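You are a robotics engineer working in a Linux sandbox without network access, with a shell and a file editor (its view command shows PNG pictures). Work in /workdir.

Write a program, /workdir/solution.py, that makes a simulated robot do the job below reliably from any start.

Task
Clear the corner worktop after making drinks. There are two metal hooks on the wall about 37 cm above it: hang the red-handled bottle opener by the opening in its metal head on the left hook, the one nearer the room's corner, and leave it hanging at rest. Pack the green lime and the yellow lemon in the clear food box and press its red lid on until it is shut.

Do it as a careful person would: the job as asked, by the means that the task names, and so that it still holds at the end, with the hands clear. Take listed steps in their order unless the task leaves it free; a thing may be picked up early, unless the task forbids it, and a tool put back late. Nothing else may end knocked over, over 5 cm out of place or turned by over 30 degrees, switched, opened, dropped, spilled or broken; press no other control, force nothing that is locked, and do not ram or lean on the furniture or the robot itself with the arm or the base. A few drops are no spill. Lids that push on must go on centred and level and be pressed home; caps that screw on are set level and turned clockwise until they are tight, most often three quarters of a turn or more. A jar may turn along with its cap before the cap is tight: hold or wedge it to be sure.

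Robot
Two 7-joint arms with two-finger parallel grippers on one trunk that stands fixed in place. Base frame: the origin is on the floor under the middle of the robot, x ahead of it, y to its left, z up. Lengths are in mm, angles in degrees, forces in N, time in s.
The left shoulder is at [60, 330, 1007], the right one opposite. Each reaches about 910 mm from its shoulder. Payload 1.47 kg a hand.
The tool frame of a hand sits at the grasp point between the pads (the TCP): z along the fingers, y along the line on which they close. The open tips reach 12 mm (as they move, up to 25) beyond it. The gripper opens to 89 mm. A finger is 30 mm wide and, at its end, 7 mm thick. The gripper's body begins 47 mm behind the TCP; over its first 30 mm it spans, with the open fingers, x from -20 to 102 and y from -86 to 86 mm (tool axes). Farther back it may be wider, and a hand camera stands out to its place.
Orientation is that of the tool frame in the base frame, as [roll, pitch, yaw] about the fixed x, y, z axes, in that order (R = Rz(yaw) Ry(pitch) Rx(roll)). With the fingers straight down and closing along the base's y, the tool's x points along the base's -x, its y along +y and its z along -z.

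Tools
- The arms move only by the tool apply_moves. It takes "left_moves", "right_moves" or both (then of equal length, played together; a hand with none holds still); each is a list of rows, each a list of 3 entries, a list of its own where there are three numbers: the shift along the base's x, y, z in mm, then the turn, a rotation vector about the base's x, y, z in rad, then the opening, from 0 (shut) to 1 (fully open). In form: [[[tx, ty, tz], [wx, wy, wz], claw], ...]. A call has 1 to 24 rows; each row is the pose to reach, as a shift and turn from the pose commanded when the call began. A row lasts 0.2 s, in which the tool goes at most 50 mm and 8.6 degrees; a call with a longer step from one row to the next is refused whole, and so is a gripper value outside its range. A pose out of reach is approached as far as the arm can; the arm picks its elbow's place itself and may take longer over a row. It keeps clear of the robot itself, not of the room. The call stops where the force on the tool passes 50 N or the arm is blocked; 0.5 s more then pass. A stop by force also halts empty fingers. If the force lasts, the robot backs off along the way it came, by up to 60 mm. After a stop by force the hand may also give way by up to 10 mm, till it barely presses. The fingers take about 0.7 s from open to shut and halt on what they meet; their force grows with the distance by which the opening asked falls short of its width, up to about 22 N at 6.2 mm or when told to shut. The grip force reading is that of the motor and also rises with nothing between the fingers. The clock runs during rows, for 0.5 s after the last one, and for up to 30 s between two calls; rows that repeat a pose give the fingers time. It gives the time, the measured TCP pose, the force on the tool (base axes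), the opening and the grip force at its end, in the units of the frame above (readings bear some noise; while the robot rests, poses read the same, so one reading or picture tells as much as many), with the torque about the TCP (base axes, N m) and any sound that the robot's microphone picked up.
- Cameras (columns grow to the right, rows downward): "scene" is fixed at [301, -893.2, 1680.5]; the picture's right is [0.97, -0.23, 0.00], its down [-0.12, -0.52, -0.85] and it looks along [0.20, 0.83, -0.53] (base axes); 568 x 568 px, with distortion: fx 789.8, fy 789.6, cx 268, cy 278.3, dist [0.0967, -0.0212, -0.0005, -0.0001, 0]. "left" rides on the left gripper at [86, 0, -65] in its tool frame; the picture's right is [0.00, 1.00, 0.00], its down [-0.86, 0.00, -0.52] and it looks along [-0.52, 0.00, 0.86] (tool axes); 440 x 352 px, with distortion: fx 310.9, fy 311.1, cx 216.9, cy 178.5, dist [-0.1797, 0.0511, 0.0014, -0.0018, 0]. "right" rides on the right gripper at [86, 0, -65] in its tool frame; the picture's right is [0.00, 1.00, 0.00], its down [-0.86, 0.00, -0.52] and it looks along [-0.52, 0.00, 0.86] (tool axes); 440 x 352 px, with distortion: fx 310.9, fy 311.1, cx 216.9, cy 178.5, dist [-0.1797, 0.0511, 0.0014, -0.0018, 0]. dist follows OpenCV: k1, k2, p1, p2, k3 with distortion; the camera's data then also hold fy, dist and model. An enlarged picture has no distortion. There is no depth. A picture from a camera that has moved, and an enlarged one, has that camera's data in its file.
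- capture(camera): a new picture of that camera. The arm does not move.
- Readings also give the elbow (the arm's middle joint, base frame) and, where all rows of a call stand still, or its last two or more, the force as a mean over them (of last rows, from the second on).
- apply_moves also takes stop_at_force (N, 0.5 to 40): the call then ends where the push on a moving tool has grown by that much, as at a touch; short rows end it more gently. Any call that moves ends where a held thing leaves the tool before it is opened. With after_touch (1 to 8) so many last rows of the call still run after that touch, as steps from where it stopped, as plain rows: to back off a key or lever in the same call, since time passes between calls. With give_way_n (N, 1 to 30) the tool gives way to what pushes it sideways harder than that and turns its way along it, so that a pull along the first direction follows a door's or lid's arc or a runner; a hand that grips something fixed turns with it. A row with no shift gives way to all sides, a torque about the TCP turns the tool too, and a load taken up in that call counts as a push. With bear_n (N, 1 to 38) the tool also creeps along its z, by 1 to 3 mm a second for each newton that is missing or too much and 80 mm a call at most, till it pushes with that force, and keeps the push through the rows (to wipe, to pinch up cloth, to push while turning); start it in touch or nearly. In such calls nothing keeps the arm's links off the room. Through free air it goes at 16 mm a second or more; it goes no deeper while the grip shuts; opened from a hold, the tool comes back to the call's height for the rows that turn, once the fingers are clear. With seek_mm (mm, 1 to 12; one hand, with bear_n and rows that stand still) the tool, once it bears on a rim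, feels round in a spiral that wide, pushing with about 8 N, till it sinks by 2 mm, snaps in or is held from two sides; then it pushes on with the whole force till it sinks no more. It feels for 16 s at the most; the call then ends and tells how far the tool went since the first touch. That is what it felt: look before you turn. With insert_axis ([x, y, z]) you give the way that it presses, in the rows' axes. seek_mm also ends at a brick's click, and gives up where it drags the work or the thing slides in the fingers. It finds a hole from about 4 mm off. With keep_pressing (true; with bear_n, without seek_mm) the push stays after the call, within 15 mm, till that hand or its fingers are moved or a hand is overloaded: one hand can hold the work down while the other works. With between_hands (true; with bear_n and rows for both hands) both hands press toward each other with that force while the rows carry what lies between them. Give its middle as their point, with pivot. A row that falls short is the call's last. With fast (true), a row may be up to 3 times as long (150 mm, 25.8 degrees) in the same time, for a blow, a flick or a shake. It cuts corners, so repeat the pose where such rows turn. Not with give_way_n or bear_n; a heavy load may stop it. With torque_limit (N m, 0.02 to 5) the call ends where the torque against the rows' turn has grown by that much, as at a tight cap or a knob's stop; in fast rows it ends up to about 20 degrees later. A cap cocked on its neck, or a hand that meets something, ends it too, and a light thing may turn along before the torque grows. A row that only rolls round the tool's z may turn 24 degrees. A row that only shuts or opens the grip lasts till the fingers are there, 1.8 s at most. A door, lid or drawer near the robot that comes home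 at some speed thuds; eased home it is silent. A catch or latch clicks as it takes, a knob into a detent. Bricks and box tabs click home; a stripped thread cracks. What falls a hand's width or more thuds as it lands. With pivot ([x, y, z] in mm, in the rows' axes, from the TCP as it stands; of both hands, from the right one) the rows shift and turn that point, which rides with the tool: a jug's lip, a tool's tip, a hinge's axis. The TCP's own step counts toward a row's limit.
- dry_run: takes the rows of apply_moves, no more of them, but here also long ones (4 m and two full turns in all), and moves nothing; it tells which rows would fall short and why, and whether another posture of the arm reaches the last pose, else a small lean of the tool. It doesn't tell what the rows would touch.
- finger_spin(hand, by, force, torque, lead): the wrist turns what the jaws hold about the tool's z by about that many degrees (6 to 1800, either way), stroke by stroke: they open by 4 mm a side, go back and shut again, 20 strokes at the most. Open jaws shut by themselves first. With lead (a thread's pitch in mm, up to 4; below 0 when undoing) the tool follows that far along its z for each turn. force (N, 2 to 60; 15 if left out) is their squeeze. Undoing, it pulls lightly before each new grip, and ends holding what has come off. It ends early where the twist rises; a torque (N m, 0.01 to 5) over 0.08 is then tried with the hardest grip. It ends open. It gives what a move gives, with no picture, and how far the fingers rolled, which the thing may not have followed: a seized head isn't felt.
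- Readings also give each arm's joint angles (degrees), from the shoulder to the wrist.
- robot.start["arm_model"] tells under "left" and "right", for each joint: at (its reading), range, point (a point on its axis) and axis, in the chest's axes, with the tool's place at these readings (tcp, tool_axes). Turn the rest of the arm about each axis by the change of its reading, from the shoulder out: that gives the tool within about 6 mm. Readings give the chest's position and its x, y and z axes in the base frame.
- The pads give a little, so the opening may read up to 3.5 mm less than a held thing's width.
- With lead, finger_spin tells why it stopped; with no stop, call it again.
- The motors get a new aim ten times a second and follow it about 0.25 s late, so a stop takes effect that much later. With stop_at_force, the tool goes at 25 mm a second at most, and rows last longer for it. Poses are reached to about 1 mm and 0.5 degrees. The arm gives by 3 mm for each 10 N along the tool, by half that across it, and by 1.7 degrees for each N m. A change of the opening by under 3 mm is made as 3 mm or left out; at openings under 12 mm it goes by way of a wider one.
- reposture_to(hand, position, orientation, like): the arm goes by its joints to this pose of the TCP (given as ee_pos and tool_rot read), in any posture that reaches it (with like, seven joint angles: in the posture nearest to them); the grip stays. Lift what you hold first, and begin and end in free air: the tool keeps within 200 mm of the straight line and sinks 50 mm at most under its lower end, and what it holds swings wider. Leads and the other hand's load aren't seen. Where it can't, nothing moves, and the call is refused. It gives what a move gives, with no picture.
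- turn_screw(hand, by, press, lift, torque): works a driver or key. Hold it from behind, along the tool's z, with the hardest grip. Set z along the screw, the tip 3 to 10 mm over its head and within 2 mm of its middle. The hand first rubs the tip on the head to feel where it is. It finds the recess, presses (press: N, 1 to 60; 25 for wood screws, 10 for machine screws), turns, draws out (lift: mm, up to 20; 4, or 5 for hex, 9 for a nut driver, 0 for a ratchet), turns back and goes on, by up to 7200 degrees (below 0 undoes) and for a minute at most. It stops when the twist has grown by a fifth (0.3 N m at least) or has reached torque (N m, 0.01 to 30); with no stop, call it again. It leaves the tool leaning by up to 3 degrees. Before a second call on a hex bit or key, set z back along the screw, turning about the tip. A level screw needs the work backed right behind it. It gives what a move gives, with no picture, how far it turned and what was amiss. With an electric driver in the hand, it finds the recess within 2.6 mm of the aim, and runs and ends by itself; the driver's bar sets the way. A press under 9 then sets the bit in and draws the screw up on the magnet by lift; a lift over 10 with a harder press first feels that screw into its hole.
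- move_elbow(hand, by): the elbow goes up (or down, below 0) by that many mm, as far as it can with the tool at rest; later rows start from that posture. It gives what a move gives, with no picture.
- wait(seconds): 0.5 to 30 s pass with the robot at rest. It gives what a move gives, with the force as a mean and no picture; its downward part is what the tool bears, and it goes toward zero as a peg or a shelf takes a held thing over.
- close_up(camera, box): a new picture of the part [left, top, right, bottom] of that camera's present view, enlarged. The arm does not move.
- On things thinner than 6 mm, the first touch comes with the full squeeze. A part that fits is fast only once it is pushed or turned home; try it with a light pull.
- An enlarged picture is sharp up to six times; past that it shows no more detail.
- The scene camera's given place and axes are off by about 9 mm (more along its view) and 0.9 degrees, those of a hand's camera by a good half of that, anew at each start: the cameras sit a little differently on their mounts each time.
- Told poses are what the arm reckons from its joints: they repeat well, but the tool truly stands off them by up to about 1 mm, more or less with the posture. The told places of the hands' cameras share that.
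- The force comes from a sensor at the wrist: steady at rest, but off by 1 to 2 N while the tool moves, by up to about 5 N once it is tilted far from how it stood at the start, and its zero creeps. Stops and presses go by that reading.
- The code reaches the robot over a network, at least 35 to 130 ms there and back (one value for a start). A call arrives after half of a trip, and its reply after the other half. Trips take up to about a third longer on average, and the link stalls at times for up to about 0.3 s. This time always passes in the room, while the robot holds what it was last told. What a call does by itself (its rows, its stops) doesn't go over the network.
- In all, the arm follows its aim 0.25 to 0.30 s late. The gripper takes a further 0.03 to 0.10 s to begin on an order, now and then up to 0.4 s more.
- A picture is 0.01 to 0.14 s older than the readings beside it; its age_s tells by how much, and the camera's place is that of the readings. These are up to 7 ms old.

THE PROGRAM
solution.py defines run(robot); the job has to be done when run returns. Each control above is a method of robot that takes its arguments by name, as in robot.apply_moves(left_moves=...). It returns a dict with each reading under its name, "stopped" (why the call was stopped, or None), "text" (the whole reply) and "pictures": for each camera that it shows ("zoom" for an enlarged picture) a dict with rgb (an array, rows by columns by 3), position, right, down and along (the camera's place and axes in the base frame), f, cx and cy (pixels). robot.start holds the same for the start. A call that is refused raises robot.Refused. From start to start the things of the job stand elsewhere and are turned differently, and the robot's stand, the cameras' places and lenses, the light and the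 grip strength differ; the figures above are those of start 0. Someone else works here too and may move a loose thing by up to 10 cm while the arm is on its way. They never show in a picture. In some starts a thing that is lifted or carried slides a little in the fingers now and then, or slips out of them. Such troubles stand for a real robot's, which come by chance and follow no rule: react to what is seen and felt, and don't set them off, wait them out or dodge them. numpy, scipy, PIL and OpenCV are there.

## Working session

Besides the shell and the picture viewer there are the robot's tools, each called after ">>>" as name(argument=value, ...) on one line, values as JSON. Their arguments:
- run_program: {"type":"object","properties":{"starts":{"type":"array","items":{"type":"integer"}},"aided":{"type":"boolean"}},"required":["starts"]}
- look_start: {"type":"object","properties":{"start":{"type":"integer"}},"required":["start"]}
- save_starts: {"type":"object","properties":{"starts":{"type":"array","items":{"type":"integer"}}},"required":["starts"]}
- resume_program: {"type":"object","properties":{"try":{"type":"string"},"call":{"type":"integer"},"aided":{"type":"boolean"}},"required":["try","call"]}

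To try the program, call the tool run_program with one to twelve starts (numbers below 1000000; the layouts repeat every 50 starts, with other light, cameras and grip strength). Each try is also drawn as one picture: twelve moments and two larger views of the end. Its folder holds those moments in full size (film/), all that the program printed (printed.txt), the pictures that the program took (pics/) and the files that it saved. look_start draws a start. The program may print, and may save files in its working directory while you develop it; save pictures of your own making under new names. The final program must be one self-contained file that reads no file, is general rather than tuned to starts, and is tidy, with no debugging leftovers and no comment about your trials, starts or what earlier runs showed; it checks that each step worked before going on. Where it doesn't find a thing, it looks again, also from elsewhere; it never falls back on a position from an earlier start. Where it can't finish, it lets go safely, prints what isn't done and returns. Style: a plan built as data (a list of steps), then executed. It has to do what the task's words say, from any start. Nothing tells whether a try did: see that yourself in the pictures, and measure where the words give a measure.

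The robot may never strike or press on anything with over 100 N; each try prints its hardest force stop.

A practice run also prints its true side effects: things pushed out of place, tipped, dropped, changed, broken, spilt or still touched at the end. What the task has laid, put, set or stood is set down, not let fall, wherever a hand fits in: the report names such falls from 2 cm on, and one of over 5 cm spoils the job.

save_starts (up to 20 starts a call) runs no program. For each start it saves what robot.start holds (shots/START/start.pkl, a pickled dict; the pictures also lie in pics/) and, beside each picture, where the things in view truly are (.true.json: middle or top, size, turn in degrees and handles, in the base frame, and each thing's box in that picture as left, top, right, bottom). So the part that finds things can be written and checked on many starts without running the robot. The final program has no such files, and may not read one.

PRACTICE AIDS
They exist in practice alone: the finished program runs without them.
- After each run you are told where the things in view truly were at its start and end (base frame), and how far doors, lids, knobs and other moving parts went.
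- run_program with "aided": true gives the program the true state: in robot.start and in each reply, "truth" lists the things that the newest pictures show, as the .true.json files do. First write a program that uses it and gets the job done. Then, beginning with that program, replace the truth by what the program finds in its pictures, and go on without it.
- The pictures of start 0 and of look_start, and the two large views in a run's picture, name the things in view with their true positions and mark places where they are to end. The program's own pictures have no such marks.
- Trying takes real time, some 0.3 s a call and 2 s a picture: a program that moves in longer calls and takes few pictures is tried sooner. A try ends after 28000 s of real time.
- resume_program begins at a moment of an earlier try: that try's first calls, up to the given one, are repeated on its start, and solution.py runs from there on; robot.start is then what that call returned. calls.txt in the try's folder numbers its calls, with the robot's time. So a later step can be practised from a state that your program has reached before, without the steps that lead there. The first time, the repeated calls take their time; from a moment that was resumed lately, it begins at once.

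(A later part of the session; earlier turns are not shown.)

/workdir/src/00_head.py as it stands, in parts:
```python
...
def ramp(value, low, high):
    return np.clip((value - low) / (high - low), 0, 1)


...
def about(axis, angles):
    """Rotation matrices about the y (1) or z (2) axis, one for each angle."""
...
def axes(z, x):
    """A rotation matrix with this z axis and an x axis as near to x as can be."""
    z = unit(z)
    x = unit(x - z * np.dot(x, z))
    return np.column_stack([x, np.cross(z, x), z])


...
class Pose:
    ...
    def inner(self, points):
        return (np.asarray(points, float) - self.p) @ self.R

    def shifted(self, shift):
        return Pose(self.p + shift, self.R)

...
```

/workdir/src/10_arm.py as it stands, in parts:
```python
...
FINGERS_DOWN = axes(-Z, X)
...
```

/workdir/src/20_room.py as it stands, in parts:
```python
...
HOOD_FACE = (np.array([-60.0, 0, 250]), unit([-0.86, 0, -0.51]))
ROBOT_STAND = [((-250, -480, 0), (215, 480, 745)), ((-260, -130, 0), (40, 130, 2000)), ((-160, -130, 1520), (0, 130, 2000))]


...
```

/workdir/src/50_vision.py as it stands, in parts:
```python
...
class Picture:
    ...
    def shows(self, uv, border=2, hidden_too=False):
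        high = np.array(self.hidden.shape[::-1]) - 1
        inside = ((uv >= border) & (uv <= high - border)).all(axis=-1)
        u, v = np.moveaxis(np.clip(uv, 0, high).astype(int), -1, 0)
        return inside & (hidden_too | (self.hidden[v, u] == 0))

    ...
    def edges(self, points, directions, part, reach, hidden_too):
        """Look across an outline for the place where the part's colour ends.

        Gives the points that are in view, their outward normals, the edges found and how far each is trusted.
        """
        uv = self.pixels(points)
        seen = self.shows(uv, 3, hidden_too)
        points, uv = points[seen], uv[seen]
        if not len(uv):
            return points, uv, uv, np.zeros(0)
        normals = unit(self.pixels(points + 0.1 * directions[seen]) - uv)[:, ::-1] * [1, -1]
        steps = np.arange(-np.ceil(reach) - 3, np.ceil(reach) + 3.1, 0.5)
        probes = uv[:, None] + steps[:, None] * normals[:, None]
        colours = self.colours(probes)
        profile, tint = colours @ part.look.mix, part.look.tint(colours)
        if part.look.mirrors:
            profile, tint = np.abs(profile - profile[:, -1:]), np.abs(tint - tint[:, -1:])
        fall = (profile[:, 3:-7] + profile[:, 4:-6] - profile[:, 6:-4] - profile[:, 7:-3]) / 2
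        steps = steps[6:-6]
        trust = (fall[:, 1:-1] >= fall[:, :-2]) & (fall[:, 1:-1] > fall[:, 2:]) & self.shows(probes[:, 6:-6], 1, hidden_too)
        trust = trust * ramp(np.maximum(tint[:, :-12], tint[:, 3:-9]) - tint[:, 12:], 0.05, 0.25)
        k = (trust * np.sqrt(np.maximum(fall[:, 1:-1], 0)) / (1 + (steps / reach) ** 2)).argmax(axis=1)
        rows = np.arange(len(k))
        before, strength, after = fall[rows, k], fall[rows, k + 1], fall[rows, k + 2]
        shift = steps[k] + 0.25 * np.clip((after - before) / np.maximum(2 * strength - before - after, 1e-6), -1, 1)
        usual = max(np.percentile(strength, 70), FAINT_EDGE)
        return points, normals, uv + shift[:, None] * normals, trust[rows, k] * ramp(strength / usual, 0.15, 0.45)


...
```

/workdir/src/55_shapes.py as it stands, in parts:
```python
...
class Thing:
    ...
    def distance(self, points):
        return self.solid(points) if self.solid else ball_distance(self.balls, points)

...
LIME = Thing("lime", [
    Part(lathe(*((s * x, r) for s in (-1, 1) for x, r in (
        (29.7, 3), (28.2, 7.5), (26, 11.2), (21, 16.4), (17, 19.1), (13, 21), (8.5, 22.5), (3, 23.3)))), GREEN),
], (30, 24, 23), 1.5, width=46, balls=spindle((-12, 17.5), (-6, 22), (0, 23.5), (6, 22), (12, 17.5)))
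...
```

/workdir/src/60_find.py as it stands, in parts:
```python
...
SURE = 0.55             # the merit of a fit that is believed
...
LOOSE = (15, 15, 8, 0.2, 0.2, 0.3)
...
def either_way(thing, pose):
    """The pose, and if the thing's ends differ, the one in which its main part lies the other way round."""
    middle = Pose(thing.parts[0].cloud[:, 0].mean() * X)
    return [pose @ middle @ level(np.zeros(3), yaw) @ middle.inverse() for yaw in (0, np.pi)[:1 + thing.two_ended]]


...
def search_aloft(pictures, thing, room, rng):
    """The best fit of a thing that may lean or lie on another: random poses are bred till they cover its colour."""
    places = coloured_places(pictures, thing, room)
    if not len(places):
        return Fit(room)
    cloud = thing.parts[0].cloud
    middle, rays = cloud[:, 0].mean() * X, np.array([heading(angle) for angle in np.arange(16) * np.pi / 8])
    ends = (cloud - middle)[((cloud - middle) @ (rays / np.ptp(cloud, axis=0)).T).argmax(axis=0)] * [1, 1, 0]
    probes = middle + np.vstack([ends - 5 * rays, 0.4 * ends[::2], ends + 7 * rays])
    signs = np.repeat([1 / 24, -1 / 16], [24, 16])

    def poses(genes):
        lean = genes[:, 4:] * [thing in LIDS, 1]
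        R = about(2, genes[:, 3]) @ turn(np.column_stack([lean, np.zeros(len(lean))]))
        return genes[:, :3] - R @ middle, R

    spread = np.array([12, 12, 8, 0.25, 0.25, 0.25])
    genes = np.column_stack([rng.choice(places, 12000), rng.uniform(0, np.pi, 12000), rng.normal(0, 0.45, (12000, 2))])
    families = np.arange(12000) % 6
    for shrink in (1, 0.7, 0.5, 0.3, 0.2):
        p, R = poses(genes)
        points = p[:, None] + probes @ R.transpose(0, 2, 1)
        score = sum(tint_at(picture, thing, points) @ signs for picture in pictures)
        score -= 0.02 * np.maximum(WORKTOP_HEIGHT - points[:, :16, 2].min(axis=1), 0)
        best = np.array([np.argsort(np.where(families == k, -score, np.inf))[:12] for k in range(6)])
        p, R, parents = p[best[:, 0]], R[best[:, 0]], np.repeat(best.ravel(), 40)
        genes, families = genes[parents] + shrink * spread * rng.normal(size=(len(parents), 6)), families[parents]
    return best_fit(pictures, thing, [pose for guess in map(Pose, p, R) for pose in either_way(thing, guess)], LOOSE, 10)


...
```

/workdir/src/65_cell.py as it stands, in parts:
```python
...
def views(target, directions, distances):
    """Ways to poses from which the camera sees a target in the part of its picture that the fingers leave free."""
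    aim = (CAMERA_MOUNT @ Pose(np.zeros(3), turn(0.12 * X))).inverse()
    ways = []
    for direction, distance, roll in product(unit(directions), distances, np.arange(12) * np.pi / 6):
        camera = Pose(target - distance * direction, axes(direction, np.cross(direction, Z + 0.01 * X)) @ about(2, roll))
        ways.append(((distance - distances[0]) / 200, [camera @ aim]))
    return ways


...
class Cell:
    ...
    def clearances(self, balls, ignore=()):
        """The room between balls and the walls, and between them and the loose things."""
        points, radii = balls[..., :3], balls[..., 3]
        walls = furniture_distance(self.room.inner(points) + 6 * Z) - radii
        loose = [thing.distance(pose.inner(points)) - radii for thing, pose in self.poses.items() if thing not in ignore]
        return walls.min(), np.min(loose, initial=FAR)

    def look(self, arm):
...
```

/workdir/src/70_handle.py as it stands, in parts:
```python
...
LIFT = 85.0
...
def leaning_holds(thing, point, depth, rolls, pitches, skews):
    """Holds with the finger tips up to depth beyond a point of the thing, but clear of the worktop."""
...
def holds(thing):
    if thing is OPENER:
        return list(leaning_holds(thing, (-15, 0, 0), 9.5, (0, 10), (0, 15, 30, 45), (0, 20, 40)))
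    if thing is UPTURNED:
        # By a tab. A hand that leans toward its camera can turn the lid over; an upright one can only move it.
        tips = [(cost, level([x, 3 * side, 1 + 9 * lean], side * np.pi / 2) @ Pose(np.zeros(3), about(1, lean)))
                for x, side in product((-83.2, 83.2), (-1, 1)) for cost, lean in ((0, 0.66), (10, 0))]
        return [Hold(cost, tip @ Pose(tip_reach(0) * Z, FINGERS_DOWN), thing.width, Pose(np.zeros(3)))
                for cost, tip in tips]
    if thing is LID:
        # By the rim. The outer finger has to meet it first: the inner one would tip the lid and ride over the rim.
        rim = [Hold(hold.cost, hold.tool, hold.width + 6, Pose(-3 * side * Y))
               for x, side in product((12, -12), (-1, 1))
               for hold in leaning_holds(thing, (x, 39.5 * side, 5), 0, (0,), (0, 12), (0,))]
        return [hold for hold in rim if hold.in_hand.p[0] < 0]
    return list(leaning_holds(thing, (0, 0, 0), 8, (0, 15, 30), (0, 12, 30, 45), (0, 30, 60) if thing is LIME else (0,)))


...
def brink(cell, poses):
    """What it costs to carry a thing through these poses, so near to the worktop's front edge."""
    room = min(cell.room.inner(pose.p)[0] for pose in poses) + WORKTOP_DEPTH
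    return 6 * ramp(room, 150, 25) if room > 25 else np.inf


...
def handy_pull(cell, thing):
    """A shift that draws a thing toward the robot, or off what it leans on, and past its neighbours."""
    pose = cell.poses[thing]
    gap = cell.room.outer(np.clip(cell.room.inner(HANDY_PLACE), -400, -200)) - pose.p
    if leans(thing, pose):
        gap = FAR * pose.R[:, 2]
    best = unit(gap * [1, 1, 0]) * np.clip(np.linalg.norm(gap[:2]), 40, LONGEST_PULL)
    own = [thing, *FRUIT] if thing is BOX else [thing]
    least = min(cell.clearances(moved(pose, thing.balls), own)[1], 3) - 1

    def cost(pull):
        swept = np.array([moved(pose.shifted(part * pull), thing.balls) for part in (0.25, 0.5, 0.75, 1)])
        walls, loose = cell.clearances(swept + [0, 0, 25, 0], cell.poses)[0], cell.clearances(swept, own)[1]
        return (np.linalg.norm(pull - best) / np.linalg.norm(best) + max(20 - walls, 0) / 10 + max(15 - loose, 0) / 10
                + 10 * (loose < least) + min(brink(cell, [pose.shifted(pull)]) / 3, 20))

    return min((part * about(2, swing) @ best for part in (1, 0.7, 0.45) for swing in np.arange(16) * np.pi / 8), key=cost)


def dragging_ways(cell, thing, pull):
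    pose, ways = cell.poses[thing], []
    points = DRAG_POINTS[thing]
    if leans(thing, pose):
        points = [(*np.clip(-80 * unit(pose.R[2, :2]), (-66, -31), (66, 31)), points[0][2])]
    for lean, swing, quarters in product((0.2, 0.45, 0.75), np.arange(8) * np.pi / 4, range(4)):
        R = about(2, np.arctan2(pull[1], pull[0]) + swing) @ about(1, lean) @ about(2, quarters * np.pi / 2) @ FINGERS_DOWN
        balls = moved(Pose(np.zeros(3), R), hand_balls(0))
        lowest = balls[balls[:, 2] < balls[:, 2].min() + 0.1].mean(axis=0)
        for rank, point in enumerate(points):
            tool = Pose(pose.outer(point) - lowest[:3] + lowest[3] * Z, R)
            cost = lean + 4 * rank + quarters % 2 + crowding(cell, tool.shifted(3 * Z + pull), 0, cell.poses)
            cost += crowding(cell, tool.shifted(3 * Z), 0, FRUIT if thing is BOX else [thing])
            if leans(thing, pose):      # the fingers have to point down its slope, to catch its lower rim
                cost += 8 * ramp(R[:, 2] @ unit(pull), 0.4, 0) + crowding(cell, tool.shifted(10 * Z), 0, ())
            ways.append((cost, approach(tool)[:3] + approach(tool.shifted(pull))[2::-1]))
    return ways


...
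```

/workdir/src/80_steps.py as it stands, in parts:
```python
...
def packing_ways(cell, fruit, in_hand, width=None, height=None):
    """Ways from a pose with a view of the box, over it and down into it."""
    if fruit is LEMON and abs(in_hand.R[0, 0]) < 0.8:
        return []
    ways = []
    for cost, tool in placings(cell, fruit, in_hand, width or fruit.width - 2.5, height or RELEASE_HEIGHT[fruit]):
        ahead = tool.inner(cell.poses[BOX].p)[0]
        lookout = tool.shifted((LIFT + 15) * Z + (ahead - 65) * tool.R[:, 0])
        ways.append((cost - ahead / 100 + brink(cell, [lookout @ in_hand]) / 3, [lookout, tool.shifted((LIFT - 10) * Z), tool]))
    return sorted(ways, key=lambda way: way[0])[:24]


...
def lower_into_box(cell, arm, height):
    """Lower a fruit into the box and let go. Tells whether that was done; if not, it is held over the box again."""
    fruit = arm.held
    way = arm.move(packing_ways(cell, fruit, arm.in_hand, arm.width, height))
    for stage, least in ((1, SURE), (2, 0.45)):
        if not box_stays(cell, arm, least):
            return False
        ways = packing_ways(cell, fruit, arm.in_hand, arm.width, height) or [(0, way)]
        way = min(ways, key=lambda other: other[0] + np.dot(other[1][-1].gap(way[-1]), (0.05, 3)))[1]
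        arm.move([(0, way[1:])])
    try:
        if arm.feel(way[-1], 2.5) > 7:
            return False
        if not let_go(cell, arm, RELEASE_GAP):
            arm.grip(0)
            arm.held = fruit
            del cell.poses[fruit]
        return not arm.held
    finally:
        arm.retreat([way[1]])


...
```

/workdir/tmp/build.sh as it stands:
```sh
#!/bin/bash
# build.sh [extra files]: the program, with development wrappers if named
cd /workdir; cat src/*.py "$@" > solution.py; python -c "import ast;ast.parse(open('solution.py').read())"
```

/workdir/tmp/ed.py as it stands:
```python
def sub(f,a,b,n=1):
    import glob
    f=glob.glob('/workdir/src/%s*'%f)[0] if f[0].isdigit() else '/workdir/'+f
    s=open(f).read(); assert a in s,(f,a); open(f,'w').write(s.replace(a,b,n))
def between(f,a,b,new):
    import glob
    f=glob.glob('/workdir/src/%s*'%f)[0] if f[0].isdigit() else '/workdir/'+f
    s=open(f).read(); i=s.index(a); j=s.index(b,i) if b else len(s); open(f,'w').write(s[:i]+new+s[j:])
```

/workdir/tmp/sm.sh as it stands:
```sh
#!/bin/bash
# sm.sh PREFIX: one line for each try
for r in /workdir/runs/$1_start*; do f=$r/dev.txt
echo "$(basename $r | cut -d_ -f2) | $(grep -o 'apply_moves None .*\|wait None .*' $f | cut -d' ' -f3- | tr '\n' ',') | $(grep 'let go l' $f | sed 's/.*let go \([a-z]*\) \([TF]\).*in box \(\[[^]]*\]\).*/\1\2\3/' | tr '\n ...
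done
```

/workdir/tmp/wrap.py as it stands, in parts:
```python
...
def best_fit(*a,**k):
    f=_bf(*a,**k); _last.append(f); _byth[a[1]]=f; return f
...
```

```bash
cd /workdir/tmp; export OMP_NUM_THREADS=1; cat > e30.py <<'EOF'
from ed import *
sub('20','ROBOT_STAND = [((-250, -480, 0), (215, 480, 745)), ((-260, -130, 0), (40, 130, 2000)), ((-160, -130, 1520), (0, 130, 2000))]',
'''ROBOT_STAND = [((-250, -480, 0), (215, 480, 745)), ((-260, -130, 0), (40, 130, 2000)),
               ((-160, -130, 1520), (0, 130, 2000))]''')
sub('50','''        trust = (fall[:, 1:-1] >= fall[:, :-2]) & (fall[:, 1:-1] > fall[:, 2:]) & self.shows(probes[:, 6:-6], 1, hidden_too)
        trust = trust * ramp(''','''        peaks = (fall[:, 1:-1] >= fall[:, :-2]) & (fall[:, 1:-1] > fall[:, 2:])
        peaks &= self.shows(probes[:, 6:-6], 1, hidden_too)
        trust = peaks * ramp(''')
sub('60','''    return best_fit(pictures, thing, [pose for guess in map(Pose, p, R) for pose in either_way(thing, guess)], LOOSE, 10)
''','''    guesses = [pose for guess in map(Pose, p, R) for pose in either_way(thing, guess)]
    return best_fit(pictures, thing, guesses, LOOSE, 10)
''')
sub('65','''        camera = Pose(target - distance * direction, axes(direction, np.cross(direction, Z + 0.01 * X)) @ about(2, roll))
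        ways.append(((distance - distances[0]) / 200, [camera @ aim]))
''','''        R = axes(direction, np.cross(direction, Z + 0.01 * X)) @ about(2, roll)
        ways.append(((distance - distances[0]) / 200, [Pose(target - distance * direction, R) @ aim]))
''')
sub('65','''        loose = [thing.distance(pose.inner(points)) - radii for thing, pose in self.poses.items() if thing not in ignore]
''','''        loose = [thing.distance(pose.inner(points)) - radii
                 for thing, pose in self.poses.items() if thing not in ignore]
''')
sub('70','''    return list(leaning_holds(thing, (0, 0, 0), 8, (0, 15, 30), (0, 12, 30, 45), (0, 30, 60) if thing is LIME else (0,)))
''','''    skews = (0, 30, 60) if thing is LIME else (0,)
    return list(leaning_holds(thing, (0, 0, 0), 8, (0, 15, 30), (0, 12, 30, 45), skews))
''')
sub('70','''    return min((part * about(2, swing) @ best for part in (1, 0.7, 0.45) for swing in np.arange(16) * np.pi / 8), key=cost)
''','''    pulls = [part * about(2, swing) @ best for part in (1, 0.7, 0.45) for swing in np.arange(16) * np.pi / 8]
    return min(pulls, key=cost)
''')
sub('70','''        R = about(2, np.arctan2(pull[1], pull[0]) + swing) @ about(1, lean) @ about(2, quarters * np.pi / 2) @ FINGERS_DOWN
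''','''        bearing = np.arctan2(pull[1], pull[0]) + swing
        R = about(2, bearing) @ about(1, lean) @ about(2, quarters * np.pi / 2) @ FINGERS_DOWN
''')
sub('80','''        ways.append((cost - ahead / 100 + brink(cell, [lookout @ in_hand]) / 3, [lookout, tool.shifted((LIFT - 10) * Z), tool]))
''','''        cost += brink(cell, [lookout @ in_hand]) / 3 - ahead / 100
        ways.append((cost, [lookout, tool.shifted((LIFT - 10) * Z), tool]))
''')
sub('80','for stage, least in ((1, SURE), (2, 0.45)):','for least in (SURE, 0.45):')
EOF
python e30.py; ./build.sh tmp/wrap.py; cd ..; awk 'length>120{print FILENAME":"FNR}' src/*.py; cp -r src old/src_i
```

```text
(no output)
```

>>> run_program(starts=[203,210,213,216,223,224,225,230,236,243,247,249], aided=true)

```text
start 203: the program ran to its end; ended at 316 s after 169 calls; force stops 0; side effects: none; picture: runs/053_start203/film.png
truly, at the start (base frame, mm): bottle opener middle [762.0, 400.0, 812.0], turned -97.0 degrees; lime middle [472.0, 384.0, 823.0], turned 176.0 degrees; food box middle [406.0, 116.0, 830.0], turned 108.0 degrees; lemon middle [741.0, 96.0, 828.0], turned -88.0 degrees; lid middle [509.0, -80.0, 813.0], turned 0.0 degrees
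truly, at the end (base frame, mm): bottle opener middle [845.0, 207.0, 1110.0], turned -153.0 degrees; food box middle [405.0, 116.0, 830.0], turned 108.0 degrees; light switch middle [455.0, 490.0, 1236.0], turned to 6.0 degrees (shut -6.0, open 6.0)
truly, parts that move: light switch turns from -6 (shut) to 6 (open) degrees: 6 at the start, 6 to 6 on the way, 6 at the end
END real 367s

start 210: the program ran to its end; ended at 332 s after 179 calls; force stops 0; side effects: none; picture: runs/053_start210/film.png
truly, at the start (base frame, mm): bottle opener middle [665.0, 299.0, 812.0], turned -7.0 degrees; left corner hook top [853.0, 158.0, 1172.0], turned -90.0 degrees; lime middle [421.0, 209.0, 823.0], turned 94.0 degrees; food box middle [536.0, 30.0, 830.0], turned -150.0 degrees; lemon middle [797.0, -114.0, 828.0], turned -177.0 degrees; light switch middle [455.0, 440.0, 1236.0], turned to 6.0 degrees (shut -6.0, open 6.0)
truly, at the end (base frame, mm): bottle opener middle [850.0, 159.0, 1108.0], turned 122.0 degrees; left corner hook top [853.0, 158.0, 1172.0], turned -90.0 degrees; food box middle [534.0, 31.0, 830.0], turned -148.0 degrees; light switch middle [455.0, 440.0, 1236.0], turned to 6.0 degrees (shut -6.0, open 6.0)
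truly, parts that move: light switch turns from -6 (shut) to 6 (open) degrees: 6 at the start, 6 to 6 on the way, 6 at the end; left pan cupboard door turns from 0 (shut) to 88 (open) degrees: 0 at the start, 0 to 0 on the way, 0 at the end
END real 386s

start 213: the program ran to its end; ended at 278 s after 151 calls; force stops 0; side effects: none; picture: runs/053_start213/film.png
truly, at the start (base frame, mm): bottle opener middle [691.0, 384.0, 812.0], turned 83.0 degrees; lime middle [385.0, 468.0, 823.0], turned -93.0 degrees; food box middle [526.0, 240.0, 830.0], turned 29.0 degrees; lemon middle [698.0, 112.0, 828.0], turned 2.0 degrees; lid middle [409.0, -30.0, 813.0], turned 0.0 degrees
truly, at the end (base frame, mm): bottle opener middle [749.0, 259.0, 1109.0], turned 132.0 degrees; lime middle [502.0, 215.0, 827.0], turned -64.0 degrees; food box middle [529.0, 236.0, 830.0], turned 28.0 degrees; light switch middle [355.0, 540.0, 1236.0], turned to 6.0 degrees (shut -6.0, open 6.0)
truly, parts that move: light switch turns from -6 (shut) to 6 (open) degrees: 6 at the start, 6 to 6 on the way, 6 at the end
END real 320s

start 216: the program ran to its end; ended at 324 s after 175 calls; force stops 0; side effects: none; picture: runs/053_start216/film.png
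truly, at the start (base frame, mm): bottle opener middle [489.0, 502.0, 812.0], turned 179.0 degrees; lime middle [390.0, 268.0, 823.0], turned 90.0 degrees; food box middle [305.0, 206.0, 830.0], turned 92.0 degrees; lemon middle [682.0, 236.0, 828.0], turned -5.0 degrees; lid middle [409.0, -30.0, 813.0], turned 0.0 degrees
truly, at the end (base frame, mm): bottle opener middle [748.0, 259.0, 1109.0], turned 135.0 degrees; food box middle [303.0, 206.0, 830.0], turned 92.0 degrees; light switch middle [355.0, 540.0, 1236.0], turned to 6.0 degrees (shut -6.0, open 6.0)
truly, parts that move: light switch turns from -6 (shut) to 6 (open) degrees: 6 at the start, 6 to 6 on the way, 6 at the end
END real 376s

start 223: the program ran to its end; ended at 429 s after 229 calls; force stops 0; side effects: none; picture: runs/053_start223/film.png
truly, at the start (base frame, mm): bottle opener middle [727.0, 55.0, 812.0], turned 92.0 degrees; left corner hook top [903.0, 158.0, 1172.0], turned -90.0 degrees; lime middle [480.0, 271.0, 823.0], turned 88.0 degrees; food box middle [623.0, 121.0, 830.0], turned -98.0 degrees; lemon middle [709.0, -105.0, 828.0], turned 93.0 degrees
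truly, at the end (base frame, mm): bottle opener middle [897.0, 158.0, 1109.0], turned 167.0 degrees; left corner hook top [903.0, 158.0, 1172.0], turned -90.0 degrees; food box middle [624.0, 120.0, 830.0], turned -99.0 degrees; light switch middle [505.0, 440.0, 1236.0], turned to 6.0 degrees (shut -6.0, open 6.0)
truly, parts that move: left pan cupboard door turns from 0 (shut) to 88 (open) degrees: 0 at the start, 0 to 0 on the way, 0 at the end; light switch turns from -6 (shut) to 6 (open) degrees: 6 at the start, 6 to 6 on the way, 6 at the end
Setback: the bottle opener slipped out of the hand.
Setback: the lid slipped out of the hand.
END real 480s

start 224: the program ran to its end; ended at 300 s after 172 calls; force stops 0; side effects: none; picture: runs/053_start224/film.png
truly, at the start (base frame, mm): bottle opener middle [571.0, 186.0, 812.0], turned 134.0 degrees; left corner hook top [853.0, 158.0, 1172.0], turned -90.0 degrees; lime middle [394.0, 257.0, 823.0], turned -99.0 degrees; food box middle [395.0, 42.0, 830.0], turned -88.0 degrees; lemon middle [710.0, 0.0, 828.0], turned 0.0 degrees; lid middle [509.0, -130.0, 813.0], turned 0.0 degrees
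truly, at the end (base frame, mm): bottle opener middle [844.0, 158.0, 1110.0], turned 170.0 degrees; left corner hook top [853.0, 158.0, 1172.0], turned -90.0 degrees; food box middle [392.0, 39.0, 830.0], turned -87.0 degrees; light switch middle [455.0, 440.0, 1236.0], turned to 6.0 degrees (shut -6.0, open 6.0)
truly, parts that move: left pan cupboard door turns from 0 (shut) to 88 (open) degrees: 0 at the start, 0 to 0 on the way, 0 at the end; right pan cupboard door turns from 0 (shut) to 100 (open) degrees: 0 at the start, 0 to 0 on the way, 0 at the end; light switch turns from -6 (shut) to 6 (open) degrees: 6 at the start, 6 to 6 on the way, 6 at the end
END real 353s

start 225: the program ran to its end; ended at 438 s after 237 calls; force stops 0; side effects: none; picture: runs/053_start225/film.png
truly, at the start (base frame, mm): bottle opener middle [774.0, 115.0, 812.0], turned -137.0 degrees; left corner hook top [903.0, 158.0, 1172.0], turned -90.0 degrees; lime middle [514.0, 266.0, 823.0], turned 93.0 degrees; food box middle [504.0, 50.0, 830.0], turned -99.0 degrees; lemon middle [815.0, -137.0, 828.0], turned -86.0 degrees; light switch middle [505.0, 440.0, 1236.0], turned to 6.0 degrees (shut -6.0, open 6.0)
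truly, at the end (base frame, mm): bottle opener middle [893.0, 158.0, 1110.0], turned 163.0 degrees; left corner hook top [903.0, 158.0, 1172.0], turned -90.0 degrees; food box middle [498.0, 53.0, 830.0], turned -101.0 degrees; light switch middle [505.0, 440.0, 1236.0], turned to 6.0 degrees (shut -6.0, open 6.0)
truly, parts that move: light switch turns from -6 (shut) to 6 (open) degrees: 6 at the start, 6 to 6 on the way, 6 at the end; left pan cupboard door turns from 0 (shut) to 88 (open) degrees: 0 at the start, 0 to 0 on the way, 0 at the end
Setback: the two hooks are not to be seen.
Setback: the lid slipped out of the hand.
END real 495s

start 230: the program ran to its end; ended at 341 s after 186 calls; force stops 0; side effects: none; picture: runs/053_start230/film.png
truly, at the start (base frame, mm): bottle opener middle [538.0, 502.0, 812.0], turned -10.0 degrees; left corner hook top [753.0, 258.0, 1172.0], turned -90.0 degrees; lime middle [270.0, 417.0, 823.0], turned 174.0 degrees; food box middle [341.0, 153.0, 830.0], turned -60.0 degrees; lemon middle [533.0, 145.0, 828.0], turned -179.0 degrees; lid middle [409.0, -30.0, 813.0], turned 0.0 degrees
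truly, at the end (base frame, mm): bottle opener middle [743.0, 257.0, 1110.0], turned -147.0 degrees; left corner hook top [753.0, 258.0, 1172.0], turned -90.0 degrees; food box middle [339.0, 150.0, 830.0], turned -59.0 degrees; light switch middle [355.0, 540.0, 1236.0], turned to 6.0 degrees (shut -6.0, open 6.0)
truly, parts that move: left pan cupboard door turns from 0 (shut) to 88 (open) degrees: 0 at the start, 0 to 0 on the way, 0 at the end; light switch turns from -6 (shut) to 6 (open) degrees: 6 at the start, 6 to 6 on the way, 6 at the end
END real 392s

start 236: the program ran to its end; ended at 321 s after 169 calls; force stops 0; side effects: none; picture: runs/053_start236/film.png
truly, at the start (base frame, mm): bottle opener middle [623.0, 318.0, 812.0], turned 86.0 degrees; left corner hook top [803.0, 158.0, 1172.0], turned -90.0 degrees; lime middle [328.0, 284.0, 823.0], turned 1.0 degrees; food box middle [626.0, -16.0, 830.0], turned -2.0 degrees; lemon middle [667.0, -242.0, 828.0], turned 94.0 degrees; lid middle [459.0, -130.0, 813.0], turned 0.0 degrees
truly, at the end (base frame, mm): bottle opener middle [793.0, 158.0, 1110.0], turned 148.0 degrees; left corner hook top [803.0, 158.0, 1172.0], turned -90.0 degrees; lime middle [589.0, -16.0, 827.0], turned 86.0 degrees; food box middle [625.0, -17.0, 830.0], turned -3.0 degrees; lemon middle [649.0, -17.0, 832.0], turned 138.0 degrees; light switch middle [405.0, 440.0, 1236.0], turned to 6.0 degrees (shut -6.0, open 6.0)
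truly, parts that move: left pan cupboard door turns from 0 (shut) to 88 (open) degrees: 0 at the start, 0 to 0 on the way, 0 at the end; light switch turns from -6 (shut) to 6 (open) degrees: 6 at the start, 6 to 6 on the way, 6 at the end
END real 376s

start 243: the program ran to its end; ended at 439 s after 241 calls; force stops 0; side effects: none; picture: runs/053_start243/film.png
truly, at the start (base frame, mm): bottle opener middle [837.0, 377.0, 812.0], turned 23.0 degrees; left corner hook top [903.0, 208.0, 1172.0], turned -90.0 degrees; lime middle [425.0, 462.0, 823.0], turned 178.0 degrees; food box middle [558.0, 285.0, 830.0], turned 90.0 degrees; lemon middle [689.0, 1.0, 828.0], turned -90.0 degrees; light switch middle [505.0, 490.0, 1236.0], turned to 6.0 degrees (shut -6.0, open 6.0)
truly, at the end (base frame, mm): bottle opener middle [893.0, 208.0, 1110.0], turned 160.0 degrees; left corner hook top [903.0, 208.0, 1172.0], turned -90.0 degrees; food box middle [558.0, 288.0, 830.0], turned 90.0 degrees; light switch middle [505.0, 490.0, 1236.0], turned to 6.0 degrees (shut -6.0, open 6.0)
truly, parts that move: light switch turns from -6 (shut) to 6 (open) degrees: 6 at the start, 6 to 6 on the way, 6 at the end; right sliding door slides from 0 (shut) to 560 (open) mm: 0 at the start, 0 to 0 on the way, 0 at the end
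Setback: the fingers do not get round the lime.
END real 483s

start 247: the program ran to its end; ended at 314 s after 172 calls; force stops 0; side effects: none; picture: runs/053_start247/film.png
truly, at the start (base frame, mm): bottle opener middle [713.0, 330.0, 812.0], turned -13.0 degrees; lime middle [570.0, 387.0, 823.0], turned -92.0 degrees; food box middle [658.0, 117.0, 830.0], turned -132.0 degrees; lemon middle [624.0, -44.0, 828.0], turned -85.0 degrees; lid middle [459.0, -80.0, 813.0], turned 0.0 degrees
truly, at the end (base frame, mm): food box middle [661.0, 115.0, 830.0], turned -131.0 degrees; light switch middle [405.0, 490.0, 1236.0], turned to 6.0 degrees (shut -6.0, open 6.0)
truly, parts that move: light switch turns from -6 (shut) to 6 (open) degrees: 6 at the start, 6 to 6 on the way, 6 at the end
END real 357s

start 249: the program ran to its end; ended at 306 s after 170 calls; force stops 0; side effects: none; picture: runs/053_start249/film.png
truly, at the start (base frame, mm): bottle opener middle [692.0, 270.0, 812.0], turned 66.0 degrees; left corner hook top [853.0, 158.0, 1172.0], turned -90.0 degrees; lime middle [460.0, 149.0, 823.0], turned -87.0 degrees; food box middle [655.0, 21.0, 830.0], turned 13.0 degrees; lemon middle [642.0, 152.0, 828.0], turned 177.0 degrees; light switch middle [455.0, 440.0, 1236.0], turned to 6.0 degrees (shut -6.0, open 6.0)
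truly, at the end (base frame, mm): bottle opener middle [848.0, 158.0, 1109.0], turned 179.0 degrees; left corner hook top [853.0, 158.0, 1172.0], turned -90.0 degrees; food box middle [655.0, 19.0, 830.0], turned 13.0 degrees; light switch middle [455.0, 440.0, 1236.0], turned to 6.0 degrees (shut -6.0, open 6.0)
truly, parts that move: light switch turns from -6 (shut) to 6 (open) degrees: 6 at the start, 6 to 6 on the way, 6 at the end; left pan cupboard door turns from 0 (shut) to 88 (open) degrees: 0 at the start, 0 to 0 on the way, 0 at the end; right pan cupboard door turns from 0 (shut) to 100 (open) degrees: 0 at the start, 0 to 0 on the way, 0 at the end
END real 356s
```

```bash
cd /workdir/tmp; export OMP_NUM_THREADS=1; ./sm.sh 053 | cut -c1-220; cat build.sh; ls ../src ../old
```

```text
start203 | snap, | limeT[31.4 -3.2 -0. ] lemonT[-24.7 0. 11.5] lidT[-0.6 1.7 29.8]  | drag 0 set 0 near 0 ref 0 shun 1 cf 0 ns 0 bug 0
start210 | snap,pop,snap, | limeT[31.9 1.3 0. ] lemonT[-25.2 -0.2 12.2] lidT[-0.3 -2. 31.9]  | drag 0 set 0 near 0 ref 0 shun 0 cf 0 ns 0 bug 0
start213 | snap, | limeT[-33.1 -1.9 0.1] lemonT[24.2 1.6 12.1] lidT[0.5 -2.7 30.3]  | drag 0 set 0 near 1 ref 0 shun 0 cf 0 ns 0 bug 0
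start216 | snap, | limeT[-33. -3.1 0.9] lemonT[27.5 0.3 12.2] lidT[0. 2.6 30. ]  | drag 1 set 0 near 0 ref 0 shun 0 cf 0 ns 0 bug 0
start223 | snap, | limeT[32.1 -2.8 0.4] lemonT[-24.1 1.5 12.4]  | drag 0 set 1 near 1 ref 0 shun 0 cf 0 ns 0 bug 0
start224 | snap, | limeT[-33.2 -2.7 0.5] lemonT[22.4 -1.5 12.1] lidT[-0. 1.1 31.9]  | drag 0 set 0 near 3 ref 0 shun 0 cf 0 ns 0 bug 0
start225 | snap, | limeT[-33.4 -3.2 0.2] lemonT[24.2 -0.3 12.4] lidT[-0.2 1.7 31.1]  | drag 0 set 1 near 1 ref 0 shun 0 cf 1 ns 0 bug 0
start230 | snap, | limeT[-32.2 -3.3 -0.5] lemonT[28.8 0.1 12.2] lidT[-0.5 2.6 30.8]  | drag 1 set 0 near 0 ref 0 shun 0 cf 0 ns 0 bug 0
start236 | snap, | limeT[-32.8 -3.1 -0.2] lemonT[22.9 -0.5 12.6] lidT[-0.1 2.7 30.6]  | drag 0 set 0 near 0 ref 0 shun 0 cf 0 ns 0 bug 0
start243 | snap, | limeT[-28.6 -2.2 0.6] lemonT[32.9 -0.1 11.7] lidT[-0.4 2.8 31. ]  | drag 2 set 0 near 0 ref 0 shun 0 cf 0 ns 0 bug 0
start247 | snap, | limeT[31. -3. -0.1] lemonT[-28.5 1.6 12.2] lidT[-0.1 -3.5 30.6]  | drag 0 set 0 near 1 ref 0 shun 0 cf 0 ns 0 bug 0
start249 | snap, | limeT[-32.8 -3.1 -0.6] lemonT[25.4 -0.1 11.9] lidT[-0.5 -3.2 31.6]  | drag 0 set 0 near 0 ref 0 shun 0 cf 0 ns 0 bug 0
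#!/bin/bash
# build.sh [extra files]: the program, with development wrappers if named
cd /workdir; cat src/*.py "$@" > solution.py; python -c "import ast;ast.parse(open('solution.py').read())"
../old:
src_a
src_b
src_c
src_d
src_e
src_f
src_g
src_h
src_i

../src:
00_head.py
10_arm.py
20_room.py
30_plan.py
40_drive.py
50_vision.py
55_shapes.py
60_find.py
65_cell.py
70_handle.py
80_steps.py
```

```bash
cd /workdir/tmp; export OMP_NUM_THREADS=1; W=160 ./d 053_start243 "STEP pack the lime" | head -70
```

```text
 119.7 STEP pack the lime (real 126s, call 71)
 119.7 grasp lime ('left', [-0.02, 0.53, -0.85], 'k0', 'o68') 1.1s
 129.9 #12 lime seen 0.88/1.00 [425.7 460.5 823.3] moved 3 err [0.7 -1.5 0.3] -4°
 134.1 #13 lime seen 0.88/1.00 [427.2 459.2 823.5] moved 1 err [2.2 -2.8 0.5] -5°
 141.1 feel left 5.8 [0.1 -3.2 4.9] [427.7 446.1 844.1] [-1. -2.3 0.7]
Setback: the fingers do not get round the lime.
 146.3 #14 food box seen 1.00/1.00 [558.7 284.6 830.7] moved 0 err [0.7 -0.4 0.7] 0°
 163.1 #17 inspect lime 0.71 (array([424.4, 460.5, 822.7]), 'tilt 0', 'err [-0.6 -1.5 -0.3] -0°')
 163.1 grasp lime None 0.6s
 163.1 grasp lime None 0.6s
 163.1 DRAG lime [56. -70.4 0. ]
 176.0 #18 lime seen 0.97/0.66 [424.2 462.4 822.8] moved 2 err [-0.8 0.4 -0.2] -20°
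 185.6 feel left 7.4 [-0.7 -4.9 5.5] [423.6 454.7 873.8] [-2.1 -3. 4.3]
 191.0 bear 5 [481.8 399.2 857.1] [-0.8 -1.8 0.2]
 211.1 #21 inspect lime 0.72 (array([423.7, 459.1, 822.7]), 'tilt 0', 'err [-0.3 -1.9 -0.3] 1°')
 211.1 grasp lime None 1.5s
 211.1 grasp lime None 0.6s
 211.1 DRAG lime [56.2 -70.3 0. ]
 223.5 #22 lime seen 0.92/0.68 [423.2 461.3 822.8] moved 2 err [-0.8 0.3 -0.2] -21°
 232.9 feel left 7.7 [-0.6 -5.3 5.5] [423. 452.9 873.8] [-0.7 -1.5 0.2]
 238.3 bear 5 [480.8 396.5 858.5] [-0.4 -1.7 0.1]
 259.8 #25 inspect lime 0.70 (array([407.1, 459.3, 823. ]), 'tilt 0', 'err [0.1 -2.7 0. ] -8°')
 259.8 grasp lime ('left', [-0.02, 0.5, -0.87], 'k0', 'o68') 1.9s
 270.9 #26 lime seen 0.90/1.00 [407.6 459.2 823.2] moved 1 err [0.6 -2.8 0.2] -10°
 275.2 #27 lime seen 0.96/1.00 [407.5 457.7 822.8] moved 1 err [0.5 -4.3 -0.2] -6°
 288.4 #28 in hand 0.69 [-0.7 0. 17.2] [-147. -68.8 38.5] w 52.8 err [3.7 -0.8 0.5] -4°
 288.4 #28 food box seen 1.00/0.53 [558.5 284. 830.2] moved 2 err [0.5 -1. 0.2] 0°
 291.2 #29 in hand 0.83 [-1.1 -0.2 17.5] [-151.6 -61.4 40.5] w 52.8 err [3.1 -0.5 -0. ] 2°
 291.2 #29 food box seen 0.97/0.73 [559.3 284.5 829.5] moved 1 err [1.3 -0.5 -0.5] 0°
 301.2 let go lime True w 52.8->59.1 [561.7 255.9 830.1] in box [-28.6 -2.2 0.6] [-0.5 0.1 -0.1]
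 310.7 #30 food box seen 1.00/1.00 [558.3 283.5 830. ] moved 0 err [0.3 -0.5 -0. ] 0°
 310.7 #30 lime seen 0.98/1.00 [566.4 255.6 827.1] moved 5 err [1.4 -0.4 -0.9] -11°
 310.7 STEP pack the lemon (real 343s, call 170)
 310.7 grasp lemon ('left', [0.26, 0.02, -0.97], 'k0', 'o78') 2.3s
 324.3 #31 lemon seen 0.77/1.00 [689.5 -1.9 827.9] moved 3 err [0.5 -2.9 -0.1] -2°
 328.5 #32 lemon seen 0.73/1.00 [689.5 -1.1 827.9] moved 1 err [0.5 -2.1 -0.1] -4°
 341.8 #33 in hand 0.67 [-0.3 -0.5 14. ] [165. -2.8 1.2] w 54.0 err [0.7 -0.4 -0.4] -2°
 341.8 #33 food box seen 1.00/0.51 [558.4 284. 830. ] moved 1 err [0.4 0. -0. ] 0°
 341.8 #33 lime seen 0.99/0.48 [566. 255.9 827. ] moved 1 err [1. -0.1 -1. ] -20°
 343.7 #34 in hand 0.49 [-0.5 -0.6 14.4] [164.9 -4. 1.9] w 54.0 err [0.8 0. -0.7] -1°
 343.7 #34 food box seen 1.00/0.61 [559.8 283.8 830.2] moved 1 err [1.8 -0.2 0.2] 0°
 343.7 #34 lime seen 0.95/1.00 [567.3 255.9 827. ] moved 0 err [2.3 -0.1 -1. ] -22°
 353.7 let go lemon True w 54.0->60.0 [559.6 316.6 841.9] in box [32.9 -0.1 11.7] [-0.5 -0.6 0.4]
 358.1 #35 food box seen 1.00/1.00 [559.7 288. 830.7] moved 4 err [0.7 0. 0.7] -0°
 358.1 #35 food box seen 1.00/1.00 [559.7 288. 830.7] moved 0 err [0.7 0. 0.7] -0°
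 358.1 #35 lemon seen 0.90/1.00 [561.5 311.8 832. ] moved 5 err [2.5 -3.2 -1. ] 3°
 358.1 STEP put the lid on (real 399s, call 195)
 358.1 grasp lid ('left', [0.06, 0.0, -1.0], 'k0', 'o40') 0.2s
 365.0 #36 lid seen 0.98/0.94 [559.9 -80.7 814.8] moved 1 err [0.9 -0.7 1.8] 0°
 369.3 #37 lid seen 0.98/0.92 [560.2 -80.9 813.5] moved 1 err [1.2 -0.9 0.5] 0°
 376.4 feel left 5.4 [-0.1 -0.1 5.4] [570.8 -120.5 843.1] [-0.7 0.1 0.6]
 386.9 travel left True shunned 0 7s [59. 31. -67. 95. 30. 74. -104.]
 386.9 #38 in hand 0.92 [-12.5 -42.5 30.3] [180. 0. -0.5] w 12.0 err [0.6 -1.1 -1. ] -0°
 386.9 #38 food box seen 1.00/0.66 [560.3 287.2 829.6] moved 2 err [1.3 -0.8 -0.4] -0°
 386.9 #38 lime seen 0.88/1.00 [567.5 251.2 827. ] moved 1 err [1.5 -0.8 0. ] -13°
 398.4 feel left 6.0 [-0.4 -0.3 6. ] [515. 274.6 890.8] [-0.5 -0.1 0.3]
 398.4 #39 in hand 0.96 [-12.5 -42.5 30.3] [-179.8 -0.1 0.3] w 12.0 err [0.5 -1.2 -0.5] 0°
 400.5 let go lid True w 12.0->24.0 [557.5 286.8 860.5] in box [-0.4 2.8 31. ] [-0.5 -0.1 0. ]
 410.1 STEP press the lid shut (real 457s, call 228)
 415.4 #41 lid seen 0.99/0.89 [558. 286.7 860.2] moved 2 err [-0. -1.3 -0.8] -0°
 424.0 feel left 6.6 [-0.2 -0.1 6.6] [557.8 287.6 889.8] [-0.1 0.1 0.5]
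 427.1 ! apply_moves None snap
 435.1 STEP put the food box back (real 480s, call 239)
 435.1 STEP leave the lid shut (real 480s, call 239)
 438.9 STEP withdraw the hands (real 483s, call 241)
END real 483s
```

```bash
cd /workdir; ls -d runs/* 2>/dev/null | tail -3; ls | head -30; cat tmp/d; wc -l src/*
```

```text
runs/053_start243
runs/053_start247
runs/053_start249
old
pics
runs
shots
solution.py
src
start0
tmp
#!/bin/bash
# d RUN [from-pattern]: compact dev log
f=/workdir/runs/$1/dev.txt
awk -v p="${2:-STEP hang}" '$0~p{on=1} on' $f | grep -v "^ *\[\|bear 20\|bear 30" | cut -c1-${W:-150}
  130 src/00_head.py
  146 src/10_arm.py
   37 src/20_room.py
  161 src/30_plan.py
  180 src/40_drive.py
  196 src/50_vision.py
  145 src/55_shapes.py
  186 src/60_find.py
  181 src/65_cell.py
  320 src/70_handle.py
  445 src/80_steps.py
 2127 total
```

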